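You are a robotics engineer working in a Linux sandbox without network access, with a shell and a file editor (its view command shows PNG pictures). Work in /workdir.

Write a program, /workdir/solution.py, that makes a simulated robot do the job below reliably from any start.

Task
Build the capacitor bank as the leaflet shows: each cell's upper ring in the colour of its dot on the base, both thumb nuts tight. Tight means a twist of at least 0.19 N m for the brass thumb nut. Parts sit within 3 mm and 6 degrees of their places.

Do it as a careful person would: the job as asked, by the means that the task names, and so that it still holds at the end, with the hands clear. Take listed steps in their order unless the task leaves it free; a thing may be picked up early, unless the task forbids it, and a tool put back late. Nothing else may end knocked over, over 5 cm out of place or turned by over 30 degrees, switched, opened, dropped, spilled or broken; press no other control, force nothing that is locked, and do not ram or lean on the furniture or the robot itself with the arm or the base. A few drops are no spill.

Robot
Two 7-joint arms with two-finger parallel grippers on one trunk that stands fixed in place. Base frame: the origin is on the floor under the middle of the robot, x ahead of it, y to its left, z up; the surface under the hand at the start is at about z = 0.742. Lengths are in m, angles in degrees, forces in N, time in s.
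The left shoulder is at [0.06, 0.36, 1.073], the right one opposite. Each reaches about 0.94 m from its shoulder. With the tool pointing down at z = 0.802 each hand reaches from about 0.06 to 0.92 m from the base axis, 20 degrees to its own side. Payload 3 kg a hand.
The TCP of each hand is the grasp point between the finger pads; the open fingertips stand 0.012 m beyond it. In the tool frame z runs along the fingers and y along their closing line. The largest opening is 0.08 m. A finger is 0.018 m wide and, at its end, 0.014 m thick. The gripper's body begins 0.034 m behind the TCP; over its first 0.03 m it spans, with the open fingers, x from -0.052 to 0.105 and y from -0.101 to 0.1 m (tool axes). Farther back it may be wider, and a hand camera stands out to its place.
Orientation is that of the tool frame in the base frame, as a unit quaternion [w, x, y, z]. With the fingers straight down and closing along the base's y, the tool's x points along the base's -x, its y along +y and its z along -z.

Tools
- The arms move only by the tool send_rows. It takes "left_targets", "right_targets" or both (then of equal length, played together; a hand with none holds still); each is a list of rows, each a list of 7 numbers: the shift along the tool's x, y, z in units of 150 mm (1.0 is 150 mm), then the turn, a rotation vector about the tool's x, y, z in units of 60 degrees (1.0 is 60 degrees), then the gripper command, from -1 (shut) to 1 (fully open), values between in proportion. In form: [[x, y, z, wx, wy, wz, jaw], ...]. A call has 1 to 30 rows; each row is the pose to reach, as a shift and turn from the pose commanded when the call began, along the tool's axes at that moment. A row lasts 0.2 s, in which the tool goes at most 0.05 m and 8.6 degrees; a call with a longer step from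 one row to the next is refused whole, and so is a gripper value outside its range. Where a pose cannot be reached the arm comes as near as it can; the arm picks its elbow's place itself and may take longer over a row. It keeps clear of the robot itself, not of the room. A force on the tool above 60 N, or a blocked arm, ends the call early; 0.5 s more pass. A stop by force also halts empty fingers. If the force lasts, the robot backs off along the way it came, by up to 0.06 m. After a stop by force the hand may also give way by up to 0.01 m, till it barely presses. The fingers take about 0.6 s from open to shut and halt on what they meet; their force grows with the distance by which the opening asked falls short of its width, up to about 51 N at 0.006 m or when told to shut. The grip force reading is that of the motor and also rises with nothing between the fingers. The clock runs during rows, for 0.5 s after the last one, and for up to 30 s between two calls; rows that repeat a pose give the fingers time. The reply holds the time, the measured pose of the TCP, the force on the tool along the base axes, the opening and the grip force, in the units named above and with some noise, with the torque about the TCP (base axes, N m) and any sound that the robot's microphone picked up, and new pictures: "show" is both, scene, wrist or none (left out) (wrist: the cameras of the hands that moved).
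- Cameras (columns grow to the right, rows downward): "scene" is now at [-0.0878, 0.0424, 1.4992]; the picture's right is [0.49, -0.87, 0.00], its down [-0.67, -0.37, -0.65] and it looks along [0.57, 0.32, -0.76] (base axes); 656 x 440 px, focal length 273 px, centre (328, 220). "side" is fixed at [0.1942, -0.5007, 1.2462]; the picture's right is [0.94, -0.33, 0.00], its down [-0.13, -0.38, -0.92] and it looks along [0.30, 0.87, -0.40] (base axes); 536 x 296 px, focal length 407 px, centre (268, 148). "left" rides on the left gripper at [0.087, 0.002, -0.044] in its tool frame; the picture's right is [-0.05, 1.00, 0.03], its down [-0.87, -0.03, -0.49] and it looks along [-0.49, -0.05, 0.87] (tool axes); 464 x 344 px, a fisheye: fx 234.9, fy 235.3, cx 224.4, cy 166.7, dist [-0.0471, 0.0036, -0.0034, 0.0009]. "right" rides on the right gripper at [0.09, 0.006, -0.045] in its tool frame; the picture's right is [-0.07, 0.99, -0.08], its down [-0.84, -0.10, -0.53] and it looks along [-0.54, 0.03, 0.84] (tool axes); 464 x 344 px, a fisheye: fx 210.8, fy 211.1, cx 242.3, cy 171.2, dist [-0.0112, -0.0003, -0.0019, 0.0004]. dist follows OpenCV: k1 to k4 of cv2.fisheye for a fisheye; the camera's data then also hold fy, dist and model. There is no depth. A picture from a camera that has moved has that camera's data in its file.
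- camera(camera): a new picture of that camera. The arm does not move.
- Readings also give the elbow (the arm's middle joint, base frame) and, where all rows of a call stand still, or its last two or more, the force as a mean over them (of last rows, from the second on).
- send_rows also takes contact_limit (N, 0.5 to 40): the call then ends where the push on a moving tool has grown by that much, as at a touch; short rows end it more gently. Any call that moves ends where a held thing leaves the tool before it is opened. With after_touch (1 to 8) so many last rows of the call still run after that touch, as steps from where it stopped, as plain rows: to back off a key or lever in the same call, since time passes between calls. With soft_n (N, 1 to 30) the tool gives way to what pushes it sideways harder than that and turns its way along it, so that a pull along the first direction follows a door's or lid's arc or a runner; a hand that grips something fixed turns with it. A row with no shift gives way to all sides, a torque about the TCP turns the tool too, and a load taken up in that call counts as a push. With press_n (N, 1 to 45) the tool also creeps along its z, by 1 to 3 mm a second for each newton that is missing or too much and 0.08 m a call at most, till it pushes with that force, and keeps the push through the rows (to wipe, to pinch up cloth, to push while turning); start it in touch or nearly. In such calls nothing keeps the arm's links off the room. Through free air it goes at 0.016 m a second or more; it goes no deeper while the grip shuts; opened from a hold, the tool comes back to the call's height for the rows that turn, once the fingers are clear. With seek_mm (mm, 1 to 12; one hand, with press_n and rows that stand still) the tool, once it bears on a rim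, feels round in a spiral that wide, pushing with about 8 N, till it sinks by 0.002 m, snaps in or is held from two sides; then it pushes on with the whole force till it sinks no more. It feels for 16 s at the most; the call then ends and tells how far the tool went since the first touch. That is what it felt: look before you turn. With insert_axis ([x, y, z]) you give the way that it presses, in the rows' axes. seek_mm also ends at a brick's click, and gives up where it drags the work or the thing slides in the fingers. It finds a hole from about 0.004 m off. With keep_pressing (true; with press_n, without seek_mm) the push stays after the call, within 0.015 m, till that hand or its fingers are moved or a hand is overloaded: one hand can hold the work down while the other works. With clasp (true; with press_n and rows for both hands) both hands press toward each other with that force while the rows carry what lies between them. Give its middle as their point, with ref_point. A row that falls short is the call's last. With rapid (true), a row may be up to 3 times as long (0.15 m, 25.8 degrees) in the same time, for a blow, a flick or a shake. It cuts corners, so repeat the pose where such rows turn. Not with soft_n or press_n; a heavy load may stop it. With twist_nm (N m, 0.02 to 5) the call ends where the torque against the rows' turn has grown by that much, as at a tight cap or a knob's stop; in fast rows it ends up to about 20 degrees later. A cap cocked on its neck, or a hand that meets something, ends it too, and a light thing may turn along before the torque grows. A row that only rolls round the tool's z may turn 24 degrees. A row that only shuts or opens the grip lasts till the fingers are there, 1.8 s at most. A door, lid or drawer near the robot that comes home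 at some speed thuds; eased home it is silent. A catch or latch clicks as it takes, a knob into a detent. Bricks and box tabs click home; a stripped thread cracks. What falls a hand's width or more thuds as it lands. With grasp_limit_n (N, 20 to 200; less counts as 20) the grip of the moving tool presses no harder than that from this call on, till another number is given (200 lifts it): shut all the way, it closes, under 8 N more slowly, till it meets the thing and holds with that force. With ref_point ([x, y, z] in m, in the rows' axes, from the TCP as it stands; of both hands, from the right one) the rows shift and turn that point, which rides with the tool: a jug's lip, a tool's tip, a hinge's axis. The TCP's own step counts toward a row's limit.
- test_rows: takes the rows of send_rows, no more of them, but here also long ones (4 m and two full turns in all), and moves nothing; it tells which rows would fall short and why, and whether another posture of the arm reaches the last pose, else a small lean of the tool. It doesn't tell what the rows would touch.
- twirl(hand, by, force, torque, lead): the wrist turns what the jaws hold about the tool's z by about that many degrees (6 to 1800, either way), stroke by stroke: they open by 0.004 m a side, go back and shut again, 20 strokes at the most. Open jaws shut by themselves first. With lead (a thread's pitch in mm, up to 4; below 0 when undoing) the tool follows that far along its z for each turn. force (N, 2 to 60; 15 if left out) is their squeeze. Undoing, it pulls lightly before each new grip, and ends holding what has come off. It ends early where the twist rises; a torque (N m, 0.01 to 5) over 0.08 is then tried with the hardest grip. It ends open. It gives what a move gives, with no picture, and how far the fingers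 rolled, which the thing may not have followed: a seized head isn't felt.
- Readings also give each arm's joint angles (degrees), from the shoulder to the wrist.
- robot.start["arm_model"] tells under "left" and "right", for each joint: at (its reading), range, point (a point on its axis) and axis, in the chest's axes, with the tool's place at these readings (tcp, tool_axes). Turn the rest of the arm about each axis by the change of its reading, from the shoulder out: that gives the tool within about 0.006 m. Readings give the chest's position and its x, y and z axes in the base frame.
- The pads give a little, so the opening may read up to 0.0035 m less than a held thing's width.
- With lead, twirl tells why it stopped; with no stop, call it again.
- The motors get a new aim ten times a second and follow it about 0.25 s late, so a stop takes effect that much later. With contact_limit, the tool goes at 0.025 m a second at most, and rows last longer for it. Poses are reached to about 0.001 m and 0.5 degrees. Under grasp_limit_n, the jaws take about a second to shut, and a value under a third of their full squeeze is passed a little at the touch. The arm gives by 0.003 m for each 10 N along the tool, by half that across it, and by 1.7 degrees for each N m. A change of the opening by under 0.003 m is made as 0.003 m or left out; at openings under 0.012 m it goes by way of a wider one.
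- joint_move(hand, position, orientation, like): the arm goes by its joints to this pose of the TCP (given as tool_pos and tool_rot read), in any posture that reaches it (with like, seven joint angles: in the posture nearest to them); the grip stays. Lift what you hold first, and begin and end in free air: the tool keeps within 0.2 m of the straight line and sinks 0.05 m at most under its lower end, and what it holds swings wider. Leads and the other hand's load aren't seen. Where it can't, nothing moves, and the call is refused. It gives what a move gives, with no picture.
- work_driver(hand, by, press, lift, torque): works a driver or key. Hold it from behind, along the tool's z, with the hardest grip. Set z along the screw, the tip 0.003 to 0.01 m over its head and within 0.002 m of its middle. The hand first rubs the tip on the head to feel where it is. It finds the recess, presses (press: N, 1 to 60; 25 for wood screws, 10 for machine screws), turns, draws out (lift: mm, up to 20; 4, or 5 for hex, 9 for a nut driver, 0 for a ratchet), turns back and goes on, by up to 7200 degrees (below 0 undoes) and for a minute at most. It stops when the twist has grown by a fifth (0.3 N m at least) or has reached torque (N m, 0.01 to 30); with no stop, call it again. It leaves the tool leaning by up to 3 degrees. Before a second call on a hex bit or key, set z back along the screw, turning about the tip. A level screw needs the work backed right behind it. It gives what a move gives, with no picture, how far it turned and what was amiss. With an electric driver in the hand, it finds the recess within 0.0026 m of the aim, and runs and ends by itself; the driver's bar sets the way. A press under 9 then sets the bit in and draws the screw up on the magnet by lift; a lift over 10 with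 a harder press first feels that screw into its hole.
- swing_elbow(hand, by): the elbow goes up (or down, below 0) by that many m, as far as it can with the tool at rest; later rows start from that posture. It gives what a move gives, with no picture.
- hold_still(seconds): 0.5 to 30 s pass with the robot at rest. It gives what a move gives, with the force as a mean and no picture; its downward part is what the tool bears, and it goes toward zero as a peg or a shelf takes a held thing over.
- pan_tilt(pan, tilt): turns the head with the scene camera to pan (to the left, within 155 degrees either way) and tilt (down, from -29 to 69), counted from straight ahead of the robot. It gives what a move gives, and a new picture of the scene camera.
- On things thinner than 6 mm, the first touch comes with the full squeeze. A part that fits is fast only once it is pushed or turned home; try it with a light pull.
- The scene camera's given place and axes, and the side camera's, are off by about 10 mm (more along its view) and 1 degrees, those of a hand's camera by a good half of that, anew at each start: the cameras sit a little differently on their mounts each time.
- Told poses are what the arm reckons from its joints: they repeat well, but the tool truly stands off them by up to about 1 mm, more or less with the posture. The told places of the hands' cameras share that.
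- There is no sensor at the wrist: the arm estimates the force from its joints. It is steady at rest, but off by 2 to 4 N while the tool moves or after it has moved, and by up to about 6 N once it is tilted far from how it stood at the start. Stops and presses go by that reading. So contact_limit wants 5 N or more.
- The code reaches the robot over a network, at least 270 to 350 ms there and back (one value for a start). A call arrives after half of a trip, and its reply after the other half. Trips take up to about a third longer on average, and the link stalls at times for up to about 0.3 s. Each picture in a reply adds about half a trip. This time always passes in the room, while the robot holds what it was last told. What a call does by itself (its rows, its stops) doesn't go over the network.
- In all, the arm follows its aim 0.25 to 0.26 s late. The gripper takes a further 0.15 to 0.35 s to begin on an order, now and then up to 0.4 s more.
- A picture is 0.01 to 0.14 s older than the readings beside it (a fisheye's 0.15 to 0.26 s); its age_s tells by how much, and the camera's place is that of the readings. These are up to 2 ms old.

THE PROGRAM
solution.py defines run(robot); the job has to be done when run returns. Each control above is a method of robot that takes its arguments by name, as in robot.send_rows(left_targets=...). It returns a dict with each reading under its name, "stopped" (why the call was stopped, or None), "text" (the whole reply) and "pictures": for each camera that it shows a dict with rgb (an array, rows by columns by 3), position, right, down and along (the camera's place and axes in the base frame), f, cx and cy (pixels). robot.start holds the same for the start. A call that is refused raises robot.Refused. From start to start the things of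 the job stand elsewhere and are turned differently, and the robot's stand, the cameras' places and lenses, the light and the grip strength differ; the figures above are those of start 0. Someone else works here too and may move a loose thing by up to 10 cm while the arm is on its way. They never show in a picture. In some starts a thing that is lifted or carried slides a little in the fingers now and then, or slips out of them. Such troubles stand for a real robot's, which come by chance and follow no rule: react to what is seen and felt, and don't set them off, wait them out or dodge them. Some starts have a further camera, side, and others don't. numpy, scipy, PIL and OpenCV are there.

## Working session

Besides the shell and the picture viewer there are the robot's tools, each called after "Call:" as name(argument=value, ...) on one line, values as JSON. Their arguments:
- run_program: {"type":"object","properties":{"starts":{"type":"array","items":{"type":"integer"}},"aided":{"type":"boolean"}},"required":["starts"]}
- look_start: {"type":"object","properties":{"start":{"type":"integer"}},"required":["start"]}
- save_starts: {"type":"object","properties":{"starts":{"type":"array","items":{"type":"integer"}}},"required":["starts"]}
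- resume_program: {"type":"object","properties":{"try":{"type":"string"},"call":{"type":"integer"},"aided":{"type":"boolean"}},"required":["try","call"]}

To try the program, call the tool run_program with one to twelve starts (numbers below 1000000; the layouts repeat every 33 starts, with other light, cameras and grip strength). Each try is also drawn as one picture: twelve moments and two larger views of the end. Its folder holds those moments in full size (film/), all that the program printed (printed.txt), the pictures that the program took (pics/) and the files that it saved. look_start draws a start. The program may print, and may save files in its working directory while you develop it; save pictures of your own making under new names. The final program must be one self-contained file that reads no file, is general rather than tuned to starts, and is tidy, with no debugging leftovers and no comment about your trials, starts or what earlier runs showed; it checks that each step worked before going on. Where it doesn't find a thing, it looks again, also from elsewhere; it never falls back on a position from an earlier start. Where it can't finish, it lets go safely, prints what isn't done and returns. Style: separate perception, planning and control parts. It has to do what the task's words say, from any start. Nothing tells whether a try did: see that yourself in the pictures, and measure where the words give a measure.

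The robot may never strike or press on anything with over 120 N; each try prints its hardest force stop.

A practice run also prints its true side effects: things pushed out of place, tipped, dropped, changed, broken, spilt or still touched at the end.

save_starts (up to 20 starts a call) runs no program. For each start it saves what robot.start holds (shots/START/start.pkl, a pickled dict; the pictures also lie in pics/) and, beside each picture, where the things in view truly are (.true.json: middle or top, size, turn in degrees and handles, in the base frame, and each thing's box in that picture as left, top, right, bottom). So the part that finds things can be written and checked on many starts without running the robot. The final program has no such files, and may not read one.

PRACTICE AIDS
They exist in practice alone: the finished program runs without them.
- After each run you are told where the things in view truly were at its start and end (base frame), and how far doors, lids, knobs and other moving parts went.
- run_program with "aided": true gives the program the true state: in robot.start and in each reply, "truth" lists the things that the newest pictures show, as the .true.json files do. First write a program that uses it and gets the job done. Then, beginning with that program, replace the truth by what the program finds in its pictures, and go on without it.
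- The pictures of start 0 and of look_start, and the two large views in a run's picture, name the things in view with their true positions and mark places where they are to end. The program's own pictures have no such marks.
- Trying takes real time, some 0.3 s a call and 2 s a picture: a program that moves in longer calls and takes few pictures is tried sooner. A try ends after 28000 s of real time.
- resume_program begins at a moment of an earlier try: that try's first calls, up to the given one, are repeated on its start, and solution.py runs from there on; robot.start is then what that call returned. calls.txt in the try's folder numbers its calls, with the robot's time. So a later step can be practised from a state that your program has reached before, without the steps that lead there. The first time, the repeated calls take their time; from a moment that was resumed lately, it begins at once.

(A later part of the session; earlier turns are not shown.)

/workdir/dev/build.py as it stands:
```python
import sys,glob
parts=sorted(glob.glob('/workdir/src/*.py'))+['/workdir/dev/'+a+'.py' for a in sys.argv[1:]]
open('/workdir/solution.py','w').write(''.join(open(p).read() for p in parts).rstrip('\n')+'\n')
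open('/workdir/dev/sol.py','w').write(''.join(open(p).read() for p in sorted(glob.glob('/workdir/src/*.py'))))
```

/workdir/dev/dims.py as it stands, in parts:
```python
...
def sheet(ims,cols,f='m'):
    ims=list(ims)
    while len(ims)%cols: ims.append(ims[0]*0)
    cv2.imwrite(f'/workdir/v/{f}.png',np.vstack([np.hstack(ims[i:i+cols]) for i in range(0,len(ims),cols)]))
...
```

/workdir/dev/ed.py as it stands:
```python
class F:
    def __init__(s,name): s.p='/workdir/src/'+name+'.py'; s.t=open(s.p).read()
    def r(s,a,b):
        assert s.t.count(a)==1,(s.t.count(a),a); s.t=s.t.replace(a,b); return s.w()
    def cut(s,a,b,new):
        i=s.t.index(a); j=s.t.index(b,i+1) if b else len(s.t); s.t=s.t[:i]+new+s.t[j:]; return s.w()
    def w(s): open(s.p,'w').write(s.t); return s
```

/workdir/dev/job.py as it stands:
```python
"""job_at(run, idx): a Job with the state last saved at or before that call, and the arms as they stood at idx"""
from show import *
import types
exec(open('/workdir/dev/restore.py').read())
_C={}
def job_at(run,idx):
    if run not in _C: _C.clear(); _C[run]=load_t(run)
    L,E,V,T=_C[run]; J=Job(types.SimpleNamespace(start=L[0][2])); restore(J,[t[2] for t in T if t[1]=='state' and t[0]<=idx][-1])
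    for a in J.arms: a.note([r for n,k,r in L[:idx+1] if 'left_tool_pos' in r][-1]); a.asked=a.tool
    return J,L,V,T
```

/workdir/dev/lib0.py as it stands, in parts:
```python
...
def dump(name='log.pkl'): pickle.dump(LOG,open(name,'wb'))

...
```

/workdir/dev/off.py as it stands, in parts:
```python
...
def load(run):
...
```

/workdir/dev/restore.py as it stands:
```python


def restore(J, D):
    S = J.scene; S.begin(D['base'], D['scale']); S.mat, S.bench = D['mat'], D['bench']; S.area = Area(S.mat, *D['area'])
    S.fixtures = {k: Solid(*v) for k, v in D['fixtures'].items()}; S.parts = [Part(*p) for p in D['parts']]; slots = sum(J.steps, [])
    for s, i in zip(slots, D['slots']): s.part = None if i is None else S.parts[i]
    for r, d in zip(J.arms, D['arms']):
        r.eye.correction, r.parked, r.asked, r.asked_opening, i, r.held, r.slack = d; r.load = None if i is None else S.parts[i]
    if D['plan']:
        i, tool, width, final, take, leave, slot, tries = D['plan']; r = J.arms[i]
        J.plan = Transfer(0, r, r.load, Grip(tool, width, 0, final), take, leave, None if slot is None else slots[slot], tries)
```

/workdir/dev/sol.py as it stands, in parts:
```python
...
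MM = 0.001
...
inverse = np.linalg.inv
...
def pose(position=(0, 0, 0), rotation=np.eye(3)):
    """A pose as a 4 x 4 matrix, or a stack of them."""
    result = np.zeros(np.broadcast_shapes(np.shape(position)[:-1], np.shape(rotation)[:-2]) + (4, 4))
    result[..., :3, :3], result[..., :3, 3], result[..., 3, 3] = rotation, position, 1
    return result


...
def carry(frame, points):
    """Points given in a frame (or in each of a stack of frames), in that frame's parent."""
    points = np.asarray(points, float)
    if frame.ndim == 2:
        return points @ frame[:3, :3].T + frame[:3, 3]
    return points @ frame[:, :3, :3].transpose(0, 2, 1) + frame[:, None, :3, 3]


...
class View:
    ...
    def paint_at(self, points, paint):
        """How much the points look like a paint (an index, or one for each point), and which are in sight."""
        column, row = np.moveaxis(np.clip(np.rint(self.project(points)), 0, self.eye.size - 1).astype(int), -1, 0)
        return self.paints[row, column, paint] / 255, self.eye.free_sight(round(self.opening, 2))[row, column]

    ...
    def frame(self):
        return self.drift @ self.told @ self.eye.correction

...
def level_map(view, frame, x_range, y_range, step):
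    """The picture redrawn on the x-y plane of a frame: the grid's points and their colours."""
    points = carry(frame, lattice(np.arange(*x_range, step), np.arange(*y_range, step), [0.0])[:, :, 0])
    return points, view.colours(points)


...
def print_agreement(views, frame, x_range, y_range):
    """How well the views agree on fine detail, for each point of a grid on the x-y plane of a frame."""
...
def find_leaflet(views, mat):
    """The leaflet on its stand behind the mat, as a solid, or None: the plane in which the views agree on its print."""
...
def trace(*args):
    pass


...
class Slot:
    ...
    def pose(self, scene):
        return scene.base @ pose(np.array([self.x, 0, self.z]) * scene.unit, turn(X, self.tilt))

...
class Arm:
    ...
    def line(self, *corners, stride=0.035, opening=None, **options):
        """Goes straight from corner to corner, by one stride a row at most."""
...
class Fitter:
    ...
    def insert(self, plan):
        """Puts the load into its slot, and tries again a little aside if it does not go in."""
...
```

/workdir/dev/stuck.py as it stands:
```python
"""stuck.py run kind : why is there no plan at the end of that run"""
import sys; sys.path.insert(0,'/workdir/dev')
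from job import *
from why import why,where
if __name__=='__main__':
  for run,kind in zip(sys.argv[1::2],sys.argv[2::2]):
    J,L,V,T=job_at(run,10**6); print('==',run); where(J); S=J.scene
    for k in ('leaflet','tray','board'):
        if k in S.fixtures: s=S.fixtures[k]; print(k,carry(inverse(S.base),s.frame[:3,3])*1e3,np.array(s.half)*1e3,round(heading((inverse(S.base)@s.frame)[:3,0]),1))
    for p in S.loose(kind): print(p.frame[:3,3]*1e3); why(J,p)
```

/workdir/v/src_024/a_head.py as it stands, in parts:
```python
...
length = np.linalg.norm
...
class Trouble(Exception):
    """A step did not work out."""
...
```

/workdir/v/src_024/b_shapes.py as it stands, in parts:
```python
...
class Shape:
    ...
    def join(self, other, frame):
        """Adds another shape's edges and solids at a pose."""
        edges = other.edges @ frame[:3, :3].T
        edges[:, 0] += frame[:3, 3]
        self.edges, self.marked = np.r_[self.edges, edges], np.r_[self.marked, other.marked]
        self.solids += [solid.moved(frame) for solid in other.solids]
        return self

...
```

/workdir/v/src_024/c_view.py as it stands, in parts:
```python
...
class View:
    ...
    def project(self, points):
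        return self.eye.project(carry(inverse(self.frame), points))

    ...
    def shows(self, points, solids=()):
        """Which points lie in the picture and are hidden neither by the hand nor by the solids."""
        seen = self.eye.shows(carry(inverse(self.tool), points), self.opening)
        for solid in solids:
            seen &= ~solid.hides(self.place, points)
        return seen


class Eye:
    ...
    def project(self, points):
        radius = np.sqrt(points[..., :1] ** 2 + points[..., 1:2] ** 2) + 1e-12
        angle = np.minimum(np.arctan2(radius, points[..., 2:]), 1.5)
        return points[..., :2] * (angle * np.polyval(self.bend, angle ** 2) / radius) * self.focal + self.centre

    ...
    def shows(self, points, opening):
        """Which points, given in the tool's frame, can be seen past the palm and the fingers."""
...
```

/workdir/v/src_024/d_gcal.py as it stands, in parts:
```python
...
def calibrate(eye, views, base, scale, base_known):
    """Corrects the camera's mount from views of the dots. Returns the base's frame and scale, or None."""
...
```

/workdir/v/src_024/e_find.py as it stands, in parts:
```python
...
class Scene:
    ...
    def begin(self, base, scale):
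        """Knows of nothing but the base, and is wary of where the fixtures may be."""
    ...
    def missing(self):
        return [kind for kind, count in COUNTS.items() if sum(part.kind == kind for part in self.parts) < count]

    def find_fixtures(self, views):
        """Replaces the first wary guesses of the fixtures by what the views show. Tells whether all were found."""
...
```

```bash
cd /workdir; export OMP_NUM_THREADS=1 OPENBLAS_NUM_THREADS=1; ls -d runs/019_*; cat > dev/leaf.py <<'E'
import sys; sys.path.insert(0,'/workdir/dev')
from job import *
import sol
ims=[]
for run in sys.argv[1:]:
    T=pickle.load(open(f'/workdir/runs/{run}/trace.pkl','rb')); i0=[t[0] for t in T if t[1]=='state'][0]
    J,L,V,T=job_at(run,i0); S=J.scene; ks=[k for k in V if k<=i0 and k>0]; side=lambda k:L[k][1]['camera']
    left=[k for k in ks if side(k)=='left'][-5:]; right=[k for k in ks if side(k)=='right'][-5:]; views=[V[k] for k in left+right]
    s=find_leaflet(views,S.mat) or S.fixtures['leaflet']; f=s.frame@pose([0,-s.half[1],s.half[2]]); print(run,s.half[0],S.fixtures['leaflet'].half[0],(carry(inverse(S.mat)@f,[[-s.half[0],0,0],[s.half[0],0,0]])[:,:2]*1e3).round().ravel())
    A=print_agreement(views,f,(-.4,.4),(.05,.26)); col=A.mean(1); tot=0;cnt=1e-6
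    for v in views:
        P,c=level_map(v,f,(-.4,.4),(-.02,.34),2*MM); seen=v.paint_at(P,0)[1]; tot=tot+c*seen[...,None]; cnt=cnt+seen
    im=np.ascontiguousarray((tot/cnt[...,None]).clip(0,255).astype(np.uint8).transpose(1,0,2)[::-1,:,::-1]); im[(cnt<1.5).T[::-1]]//=2
    p=np.percentile(col,80); cv2.polylines(im,[np.c_[np.arange(len(col))*2,170-col/p*60].astype(np.int32)],False,(0,0,255)); cv2.line(im,(0,152),(400,152),(255,0,0))
    for e in(-1,1): x=int(200+e*s.half[0]*500); cv2.line(im,(x,0),(x,180),(0,255,0))
    ims.append(cv2.resize(im,None,fx=1.5,fy=1.5))
sheet(ims,2)
E
python3 dev/leaf.py 024_start93 024_start73 024_start80 022_start47 023_start62 019_start32
```

```text
runs/019_start22
runs/019_start23
runs/019_start25
runs/019_start27
runs/019_start29
runs/019_start31
runs/019_start32
runs/019_start34
runs/019_start35
runs/019_start37
024_start93 0.21400000000000002 0.21400000000000002 [-279.  147.  148.  173.]
024_start73 0.18 0.18 [-232.  244.  122.  177.]
024_start80 0.23800000000000004 0.16600000000000004 [-315.  183.  160.  154.]
022_start47 0.23800000000000004 0.19400000000000003 [-315.  183.  160.  154.]
023_start62 0.208 0.2 [-204.  195.  212.  200.]
019_start32 0.23400000000000004 0.18000000000000002 [-188.  154.  280.  139.]
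```

View /workdir/v/m.png

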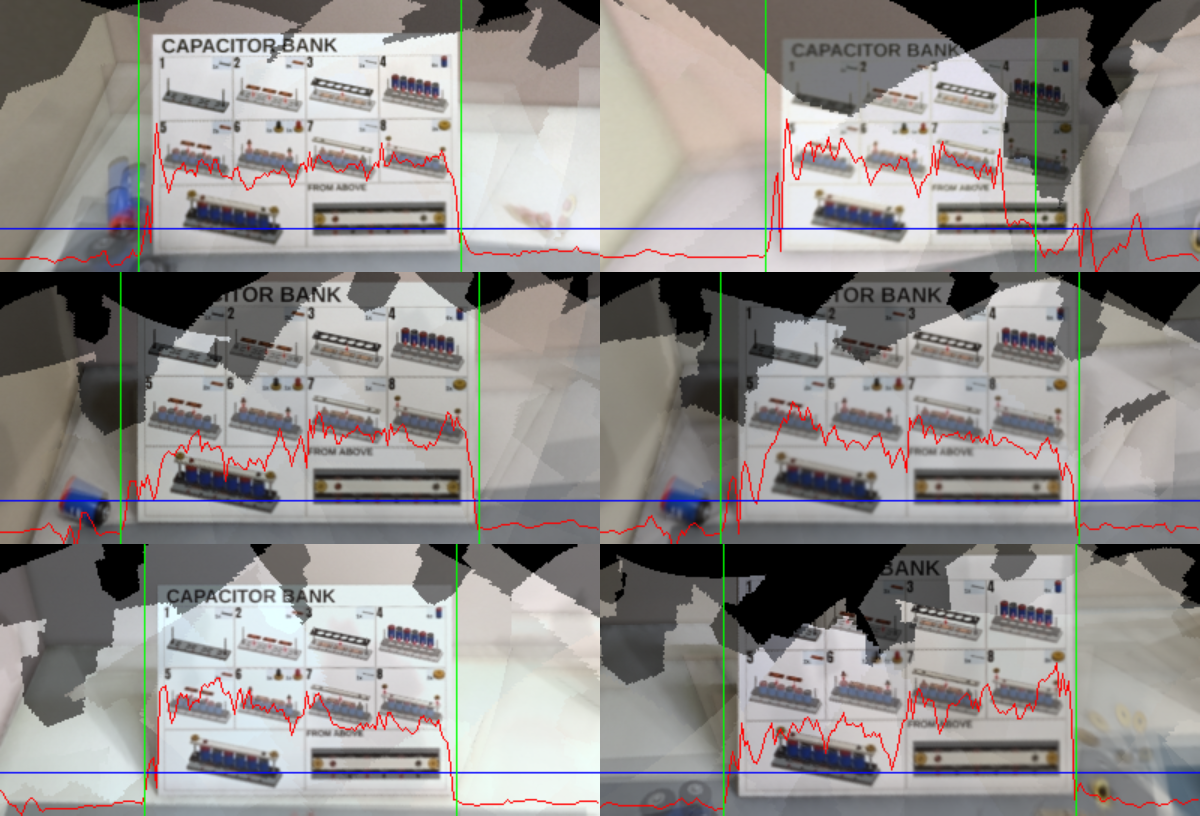

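```bash
cd /workdir; export OMP_NUM_THREADS=1 OPENBLAS_NUM_THREADS=1; cat > dev/leaf2.py <<'E'
import sys; sys.path.insert(0,'/workdir/dev')
from job import *
R={}
for run in sys.argv[2:]:
    run=run.split('/')[-1]
    T=pickle.load(open(f'/workdir/runs/{run}/trace.pkl','rb')); i0=[t[0] for t in T if t[1]=='state'][0]
    J,L,V,T=job_at(run,i0); S=J.scene; views=[V[k] for k in V if 5<k<=i0]
    s=S.fixtures['leaflet']; f=s.frame@pose([0,-s.half[1],s.half[2]])
    col=print_agreement(views,f,(-.4,.4),(.05,.26)).mean(1); tot=0;cnt=1e-6
    for v in views:
        P,c=level_map(v,f,(-.4,.4),(.0,.2),2*MM); seen=v.paint_at(P,0)[1]; tot=tot+c*seen[...,None]; cnt=cnt+seen
    R[run]=(col,np.ascontiguousarray((tot/cnt[...,None]).clip(0,255).astype(np.uint8).transpose(1,0,2)[::-1,:,::-1]),s.half[0],print_agreement(views,f,(-.4,.4),(.02,.26)))
pickle.dump(R,open(sys.argv[1],'wb'))
E
python3 dev/leaf2.py /tmp/l0.pkl runs/024_* runs/019_start3[12] runs/020_start4* & python3 dev/leaf2.py /tmp/l1.pkl runs/022_* runs/023_*; wait; cat > /tmp/a.py <<'E'
import sys; sys.path.insert(0,'/workdir/dev')
from job import *
R={**pickle.load(open('/tmp/l0.pkl','rb')),**pickle.load(open('/tmp/l1.pkl','rb'))}; ims=[]
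for run in sorted(R,key=lambda r:int(r.split('start')[1])%33):
    col,im,h,A=R[run]; col=A[:,:45].mean(1); p=np.percentile(col,80)
    pr,_=ndimage.label(ndimage.binary_closing(col>.45*p,np.ones(9))); sp=-.4+.004*np.flatnonzero(pr==np.argmax(np.bincount(pr,pr>0)))
    cv2.polylines(im,[np.c_[np.arange(len(col))*2,95-col/p*60].astype(np.int32)],False,(0,0,255))
    for e in(sp[0]-.006,sp[-1]+.006): x=int(200+e*500); cv2.line(im,(x,0),(x,50),(0,160,0))
    im=im[:,40:360].copy(); cv2.putText(im,'%d'%(int(run.split('start')[1])%33),(0,14),0,.5,(255,0,0),2); ims.append(im); print(int(run.split('start')[1])%33,':',round(h*1e3),round(np.ptp(sp)*500+6),end=' | ')
sheet(ims[:44],4)
E
python3 /tmp/a.py
```

```text
bash: 12309 Killed                     python3 dev/leaf2.py /tmp/l1.pkl runs/022_* runs/023_*
Traceback (most recent call last):
  File "/tmp/a.py", line 3, in <module>
    R={**pickle.load(open('/tmp/l0.pkl','rb')),**pickle.load(open('/tmp/l1.pkl','rb'))}; ims=[]
                                                             ~~~~^^^^^^^^^^^^^^^^^^^^
FileNotFoundError: [Errno 2] No such file or directory: '/tmp/l1.pkl'
```

View /workdir/v/m.png

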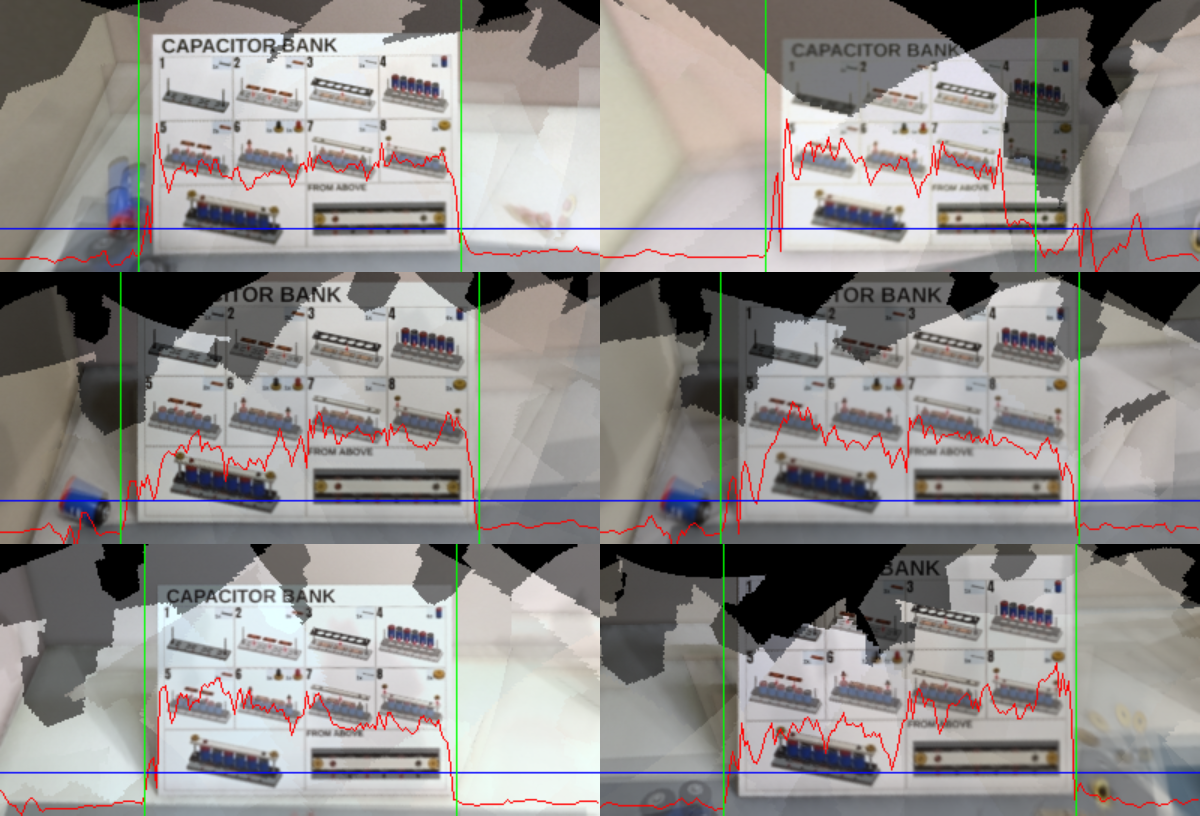

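```bash
cd /workdir; export OMP_NUM_THREADS=1 OPENBLAS_NUM_THREADS=1; free -g | head -2; df -h /workdir | tail -1; python3 dev/leaf2.py /tmp/l1.pkl runs/022_*; python3 dev/leaf2.py /tmp/l2.pkl runs/023_*; sed -i "s#R={\*\*pickle#R={**pickle.load(open('/tmp/l2.pkl','rb')),**pickle#" /tmp/a.py; python3 /tmp/a.py
```

```text
               total        used        free      shared  buff/cache   available
Mem:               3           0           1           0           2           3
/dev/vda        252G   16G   67G  19% /
2 : 222 216 | 3 : 230 228 | 4 : 226 222 | 5 : 216 206 | 6 : 208 206 | 6 : 210 204 | 7 : 180 206 | 7 : 206 202 | 8 : 224 220 | 8 : 226 228 | 9 : 230 220 | 9 : 228 222 | 10 : 214 204 | 10 : 212 202 | 11 : 212 210 | 11 : 212 212 | 12 : 224 214 | 12 : 224 214 | 13 : 218 208 | 13 : 230 226 | 14 : 166 228 | 14 : 194 228 | 15 : 208 208 | 15 : 204 196 | 16 : 206 200 | 17 : 208 200 | 18 : 208 208 | 19 : 232 224 | 19 : 226 222 | 20 : 228 214 | 21 : 226 216 | 22 : 216 214 | 24 : 232 230 | 25 : 218 208 | 26 : 228 226 | 27 : 208 206 | 27 : 214 212 | 28 : 224 220 | 28 : 230 228 | 29 : 200 198 | 30 : 208 198 | 31 : 224 222 | 31 : 224 222 | 32 : 216 228 | 32 : 180 234 | 
```

View /workdir/v/m.png

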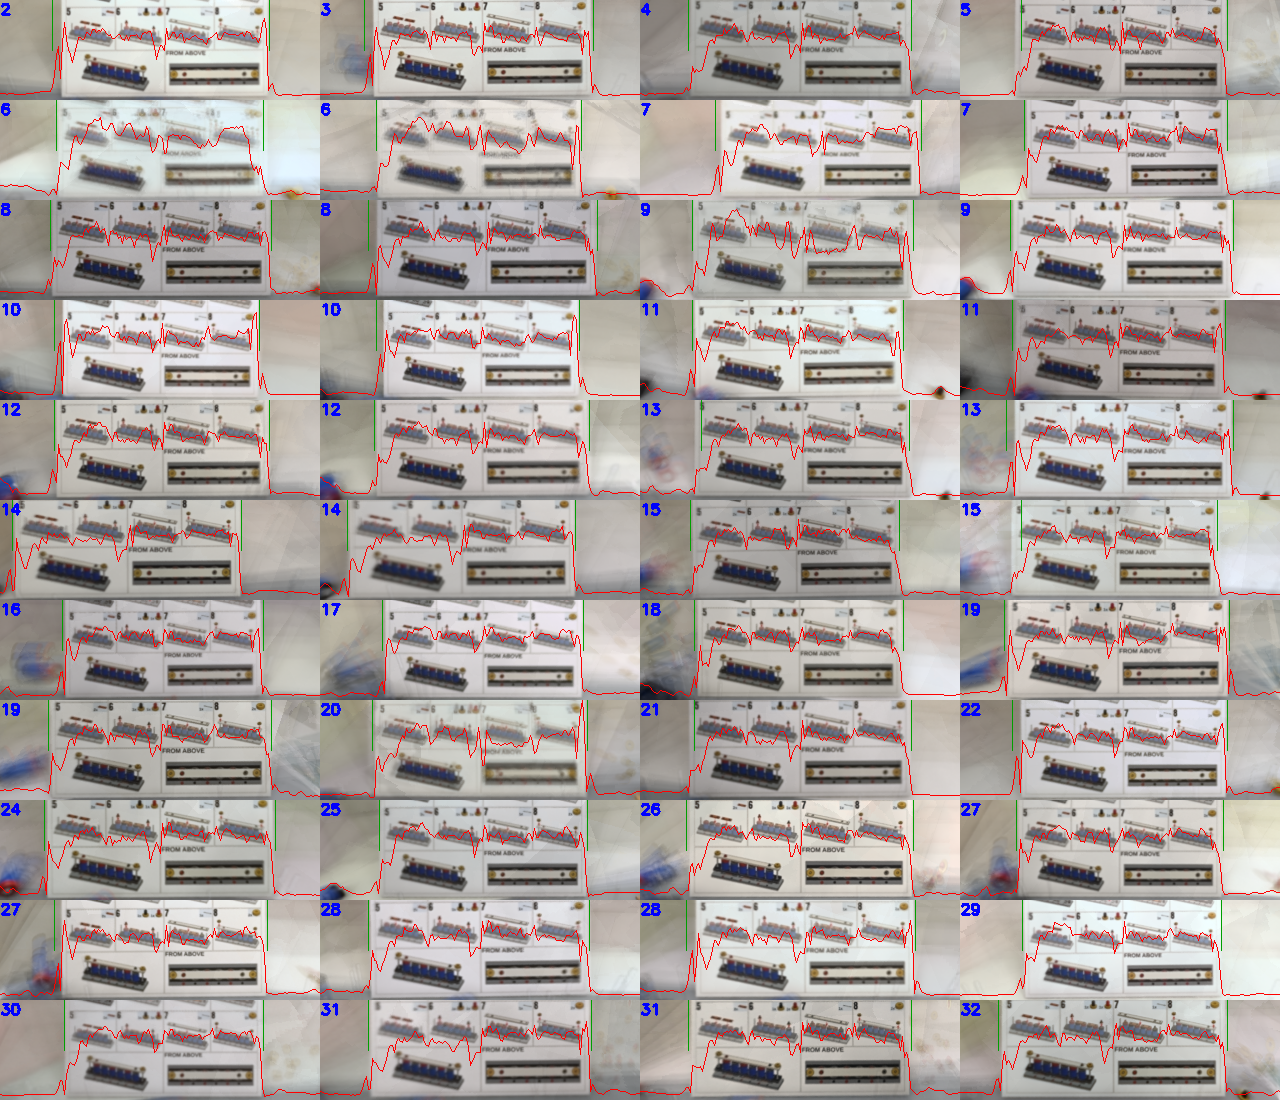

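```bash
cd /workdir; export OMP_NUM_THREADS=1 OPENBLAS_NUM_THREADS=1; python3 - <<'E'
import sys; sys.path.insert(0,'dev')
from ed import F
f=F('e_find')
f.r("(-0.4, 0.4), (0.05, 0.26)).mean(1)","(-0.4, 0.4), (0.02, 0.2)).mean(1)").r("columns > 0.3 * np","columns > 0.45 * np").r("np.ptp(span) / 2 + 8 * MM","np.ptp(span) / 2 + 6 * MM").r("0.12 < half_width < 0.3","0.17 < half_width < 0.28")
f.r("def find_fixtures(self, views):","def find_fixtures(self, views, views_of_base):").r("find_leaflet(views, self.mat)","find_leaflet(views + views_of_base, self.mat)")
f=F('i_move')
f.r('''    def calibrate(self, arm, base_known):
''','''    def calibrate(self, arm, base_known):
        """Returns the base's pose with the kit's scale, and the views that were taken."""
''').r('''                return found
        raise Trouble(f"the {arm.side} camera''','''                return found, views
        raise Trouble(f"the {arm.side} camera''')
f.r('''        scene.begin(*self.calibrate(left, False))
''','''        found, views_of_base = self.calibrate(left, False)
        scene.begin(*found)
''').r("        self.calibrate(right, True)\n","        views_of_base += self.calibrate(right, True)[1]\n").r("scene.find_fixtures(views)","scene.find_fixtures(views, views_of_base)")
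E
python3 dev/build.py rec
cat > dev/rescene.py <<'E'
"""rescene.py run : dev/scenes/L.pkl from that run's survey, leaflet found anew"""
import sys; sys.path.insert(0,'/workdir/dev')
from job import *
import time
run=sys.argv[1]; T=pickle.load(open(f'/workdir/runs/{run}/trace.pkl','rb')); i0,_,D=[t for t in T if t[1]=='state'][0]
J,L,V,T=job_at(run,i0); t=time.time(); s=find_leaflet([V[k] for k in V if 5<k<=i0],J.scene.mat); old=J.scene.fixtures['leaflet']
e=lambda s:(carry(inverse(J.scene.mat)@s.frame,[[-s.half[0],-s.half[1],s.half[2]],[s.half[0],-s.half[1],s.half[2]]])[:,:2]*1e3).round().ravel()
n=int(run.split('start')[1])%33; print(n,run,e(old),e(s),J.scene.missing(),'%.0fs'%(time.time()-t))
D['fixtures']['leaflet']=(s.frame,s.half,s.round,s.holes); pickle.dump((L[0][2],D),open(f'/workdir/dev/scenes/{n}.pkl','wb'))
E
python3 - <<'E' > /tmp/list.txt
import glob
R={int(r.split('start')[1])%33:r.split('/')[-1] for r in sorted(glob.glob('/workdir/runs/019_*')+glob.glob('/workdir/runs/02[0234]_*'))}
print(' '.join(R[k] for k in sorted(R)))
E
(for r in $(cat /tmp/list.txt); do python3 dev/rescene.py $r; done > v/rescene.txt 2>&1 &)
for s in 79 78 74 85 81; do echo == $s; grep -v '~' runs/024_start$s/out.txt | grep -A22 -E 'DROP (red|black)' | cut -c1-120 | grep -vE 'KEY|sink' | awk '/bar to/{exit}1'; done
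```

```text
== 79
   [503] DROP black post at [ 795.2 -234.2  804.1]
trouble: the black post has slipped
right hand: black post to black post
   [519] t=1243 cost 0.1 at [ 795.52 -233.76  745.65] tilt 0/0 grip [0.   0.   8.03]
   [526] grip 9.0 9.7 14.0
   [527] send_rows STOP stopped in row 11 (right hand): the held thing left the tool
trouble: the black post has slipped
right hand: red post to red post
   [541] t=1293 cost 0.1 at [ 688.81 -139.63  745.65] tilt 8/8 grip [0.   0.   9.17]
   [548] grip 9.0 9.7 14.0
   [565] red post [ 0.9 -0.   0. ] [-0.5  0.8 -0. ]
giving up: no black post is to be found
not done: black post, clamp bar, left thumb nut, right thumb nut, tightening the left thumb nut, tightening the right th
cpu 508.2
== 78
   [469] DROP red post at [ 596.1 -253.1  918.1]
trouble: the right arm stopped on its way: the held thing left the tool
right hand: red post to red post
   [484] t=1173 cost 0.2 at [ 596.06 -244.48  764.8 ] tilt 15/0 grip [0.   0.   7.86]
trouble: the fingers did not get round the red post
right hand: red post to red post
   [504] t=1218 cost 0.4 at [ 596.33 -244.51  761.55] tilt 10/16 grip [0.   0.   9.87]
trouble: the fingers did not get round the red post
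right hand: black post to black post
   [523] t=1257 cost 0.5 at [683.78 -73.79 755.62] tilt 0/0 grip [0.   0.   7.86]
   [530] grip 8.9 10.1 14.0
   [547] black post [ 0.7 -0.   0. ] [ 0.2  0.7 -0. ]
right hand: red post to red post
   [661] t=1514 cost 0.2 at [ 595.17 -243.59  770.12] tilt 14/0 grip [0.   0.   7.86]
trouble: the red post is not where it was
right hand: red post to red post
   [679] t=1554 cost 0.2 at [ 595.51 -242.9   768.63] tilt 14/0 grip [0.   0.   7.86]
trouble: the red post is not where it was
right hand: red post to red post
   [697] t=1588 cost 0.2 at [ 596.05 -243.57  767.9 ] tilt 14/0 grip [0.   0.   7.86]
trouble: the red post is not where it was
== 74
   [610] DROP red post at [637.   91.9 911.7]
trouble: the left arm stopped on its way: the held thing left the tool
left hand: black post to black post
   [625] t=1573 cost 0.1 at [624.95  15.36 757.57] tilt 0/0 grip [0.   0.   8.16]
   [632] grip 7.8 9.4 14.0
   [649] black post [0.4 0.  0. ] [-0.   0.4  0. ]
   [736] joint_move REFUSED it found no way there; nothing moved
left out a view: the left arm stopped on its way: None
left hand: red post to a free spot
   [750] t=1823 cost 7.1 at [609.21  74.52 754.4 ] tilt 26/50 grip [ 6.93  0.   -6.7 ]
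   [757] grip 17.7 19.2 14.0
left hand: red post to red post
   [776] t=1911 cost 0.5 at [536.11  69.63 766.89] tilt 16/16 grip [ 0.    0.   10.18]
trouble: the red post has moved a little
left hand: red post to red post
   [795] t=1950 cost 0.1 at [549.48  76.2  757.57] tilt 0/0 grip [0.   0.   8.16]
   [802] grip 8.1 9.4 14.0
   [819] red post [ 0.6 -0.   0. ] [ 0.3 -0.5 -0. ]
== 85
   [498] DROP black post at [ 621.7 -118.3  910.5]
trouble: the left arm stopped on its way: the held thing left the tool
right hand: black post to black post
   [513] t=1285 cost 0.4 at [ 696.79 -189.2   742.58] tilt 0/0 grip [0.   0.   7.74]
   [522] grip 9.2 10.4 14.0
   [525] joint_move STOP stopped (right hand): the held thing left the tool
trouble: the right arm stopped on its way: stopped (right hand): the held thing left the tool; the commanded pose is now
right hand: black post to black post
   [538] t=1346 cost 0.1 at [553.87 -92.35 748.68] tilt 0/0 grip [0.   0.   7.74]
   [546] grip 9.2 10.4 14.0
   [563] black post [0. 0. 0.] [-0.  0.  0.]
== 81
   [484] DROP red post at [ 558.8 -152.3  924.8]
trouble: the right arm stopped on its way: the held thing left the tool
right hand: red post to red post
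   [499] t=1179 cost 0.1 at [ 558.69 -151.42  767.83] tilt 0/0 grip [0.   0.   7.68]
   [506] grip 9.9 10.6 14.0
   [523] red post [ 1.4 -0.   0. ] [-1.2  0.7 -0. ]
left hand: black post to black post
   [523] t=1236 cost 1.2 at [ 537.75 -337.62  755.18] tilt 24/24 grip [ 0.    0.   10.31]
   [531] grip 9.6 10.6 14.0
   [548] black post [0.8 0.  0. ] [-0.7  0.2  0. ]
```

```bash
cd /workdir; export OMP_NUM_THREADS=1 OPENBLAS_NUM_THREADS=1; cat > dev/lost.py <<'E'
"""lost.py run name from to [n]: where a thing truly was, and crops of it"""
import sys; sys.path.insert(0,'/workdir/dev')
from job import *
ims=[]
for spec in sys.argv[1:]:
    run,name,a,b=spec.split(','); J,L,V,T=job_at(run,int(a)); last=None; C=[]; S=J.scene
    known=[p.frame[:3,3] for p in S.parts if p.kind=='cell']
    for i in range(int(a),min(int(b),len(L))):
        for t in L[i][2].get('truth') or []:
            if name in t['name'] and not(name=='blue' and min(length(k-t['centre']) for k in known)<.01):
                s=(t['centre'],t['yaw'],t['tilt'])
                if s!=last: print(run,i,s,carry(inverse(S.base),t['centre']).round(3)); last=s
    for i in range(int(a),int(b)):
        if last and i in V and V[i].shows(np.array(last[0])): C.append((length(V[i].place-last[0]),i))
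    for d,i in sorted(C)[:4]:
        c=V[i].project(np.array(last[0])); im=cv2.getRectSubPix(V[i].rgb.clip(0,255).astype(np.uint8),(100,80),tuple(map(float,c)))[...,::-1]; im=cv2.resize(im,None,fx=3,fy=3,interpolation=cv2.INTER_CUBIC); cv2.putText(im,'%d %.2f'%(i,d),(4,16),0,.55,(0,255,255),2); ims.append(im)
    del J,L,V,T
sheet(ims,4)
E
python3 dev/lost.py 024_start79,black,527,820 024_start78,red,472,484 024_start74,red,612,625 024_start80,blue,243,256; cat v/rescene.txt
```

```text
024_start79 527 ([0.821, -0.227, 0.747], -61.0, 175) [ 0.291  0.193 -0.002]
024_start79 528 ([0.821, -0.228, 0.746], -61.0, 176) [ 0.292  0.193 -0.003]
024_start78 472 ([0.597, -0.242, 0.765], 105.0, 36) [0.278 0.021 0.006]
024_start74 612 ([0.61, 0.075, 0.754], -58.0, 110) [ 0.338  0.131 -0.006]
024_start80 243 ([0.547, 0.239, 0.757], -82.0, 116) [-0.164 -0.055  0.013]
0 020_start33 [-244.  185.  172.  211.] [-229.  183.  174.  213.] [] 6s
```

View /workdir/v/m.png

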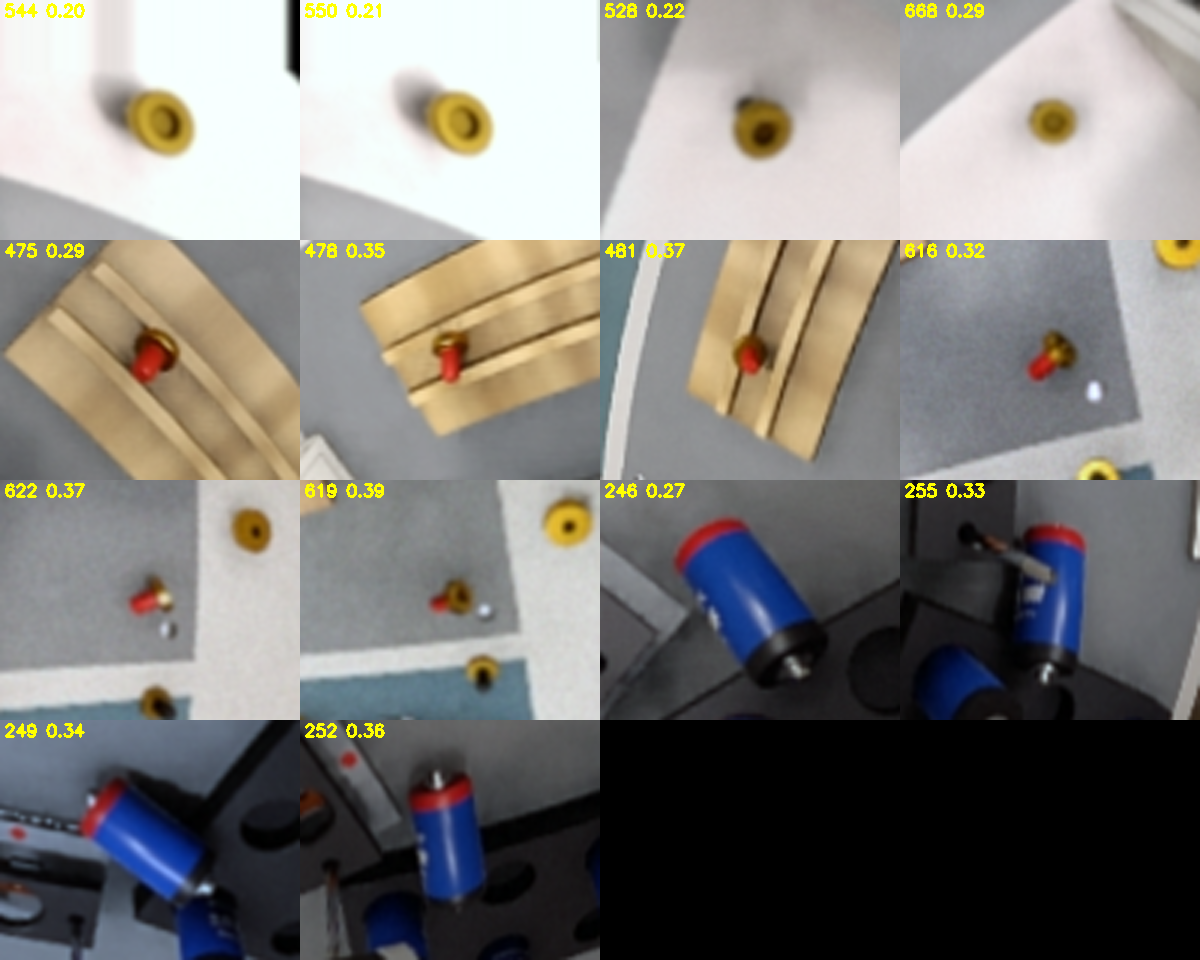

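```bash
cd /workdir; export OMP_NUM_THREADS=1 OPENBLAS_NUM_THREADS=1
cat v/rescene.txt; cat dev/moved.py; sed -n '/^def load/,/^def /p' dev/off.py; cat dev/restore.py
```

```text
0 020_start33 [-244.  185.  172.  211.] [-229.  183.  174.  213.] [] 6s
1 020_start67 [-258.  220.  218.  164.] [-244.  219.  209.  165.] [] 6s
2 022_start68 [-172.  163.  271.  196.] [-166.  164.  269.  196.] [] 6s
3 022_start69 [-192.  178.  268.  192.] [-190.  180.  262.  194.] [] 8s
4 022_start70 [-220.  142.  232.  142.] [-214.  142.  230.  142.] [] 6s
5 024_start71 [-166.  219.  261.  155.] [-148.  216.  259.  155.] [] 6s
6 024_start105 [-152.  154.  268.  160.] [-146.  154.  262.  165.] [] 6s
7 024_start73 [-232.  244.  122.  177.] [-225.  248.  182.  165.] [] 6s
8 024_start74 [-212.  163.  236.  169.] [-206.  164.  234.  169.] [] 6s
9 024_start75 [-220.  191.  240.  197.] [-206.  194.  234.  194.] [] 6s
10 024_start76 [-132.  153.  283.  257.] [-130.  154.  270.  253.] [] 6s
11 023_start77 [-118.  155.  300.  223.] [-128.  152.  297.  227.] [] 6s
12 024_start78 [-164.  177.  284.  163.] [-150.  176.  282.  164.] [] 6s
13 024_start79 [-200.  171.  236.  195.] [-198.  175.  238.  194.] [] 6s
14 024_start80 [-172.  179.  160.  154.] [-309.  185.  158.  156.] [] 6s
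15 024_start81 [-200.  157.  216.  168.] [-210.  153.  206.  171.] [] 6s
16 022_start49 [-168.  163.  244.  176.] [-154.  161.  246.  179.] [] 6s
17 022_start116 [-252.  131.  164.  143.] [-238.  129.  162.  141.] [] 6s
18 022_start51 [-197.  121.  205.  229.] [-199.  121.  203.  229.] [] 6s
"""moved.py run..: things that changed place while far from both hands"""
import pickle,sys,numpy as np
for run in sys.argv[1:]:
    L=pickle.load(open(f'/workdir/runs/{run}/log.pkl','rb')); seen=[]; tcp=[]; out=[]
    for i,(n,k,r) in enumerate(L):
        if 'left_tool_pos' in r: tcp+=[r['left_tool_pos'],r['right_tool_pos']]
        for t in r.get('truth',[]):
            c=np.array(t['centre'])
            if not any(nm==t['name'] and np.linalg.norm(c-p)<.0035 for nm,p in seen):
                if i and np.linalg.norm(np.array(tcp[-12:])-c,axis=1).min()>.05:
                    gone=[p for nm,p in seen if nm==t['name'] and not any(np.linalg.norm(p-u['centre'])<.0035 for u in r['truth'])]
                    out.append(f"{i} {t['name'][:10]} {min([np.linalg.norm(p-c) for p in gone],default=9)*1e3:.0f}mm")
                seen.append((t['name'],c))
    print(run,'; '.join(out)[:330])
def load(run):
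    L=pickle.load(open(f'/workdir/runs/{run}/log.pkl','rb'))
    st=L[0][2]
    E={s:Eye(st['pictures'][s],tool_of(st,s)) for s in('left','right')}
    V=Lazy(); W={'left':.08,'right':.08}
    for i,(n,kw,r) in enumerate(L):
        for s in W:
            if s+'_grip_width' in r: W[s]=r[s+'_grip_width']
        if n=='camera' and kw['camera'] in E:
            s=kw['camera']; V[i]=(r['pictures'][s],E[s],W[s],s)
    return L,E,V
import os
SURVEYS=sorted([os.path.basename(r) for r in glob.glob('/workdir/runs/009*')+glob.glob('/workdir/runs/010*')],key=lambda r:int(r.split('start')[1]))
def survey(run,redo=False):


def restore(J, D):
    S = J.scene; S.begin(D['base'], D['scale']); S.mat, S.bench = D['mat'], D['bench']; S.area = Area(S.mat, *D['area'])
    S.fixtures = {k: Solid(*v) for k, v in D['fixtures'].items()}; S.parts = [Part(*p) for p in D['parts']]; slots = sum(J.steps, [])
    for s, i in zip(slots, D['slots']): s.part = None if i is None else S.parts[i]
    for r, d in zip(J.arms, D['arms']):
        r.eye.correction, r.parked, r.asked, r.asked_opening, i, r.held, r.slack = d; r.load = None if i is None else S.parts[i]
    if D['plan']:
        i, tool, width, final, take, leave, slot, tries = D['plan']; r = J.arms[i]
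        J.plan = Transfer(0, r, r.load, Grip(tool, width, 0, final), take, leave, None if slot is None else slots[slot], tries)
```

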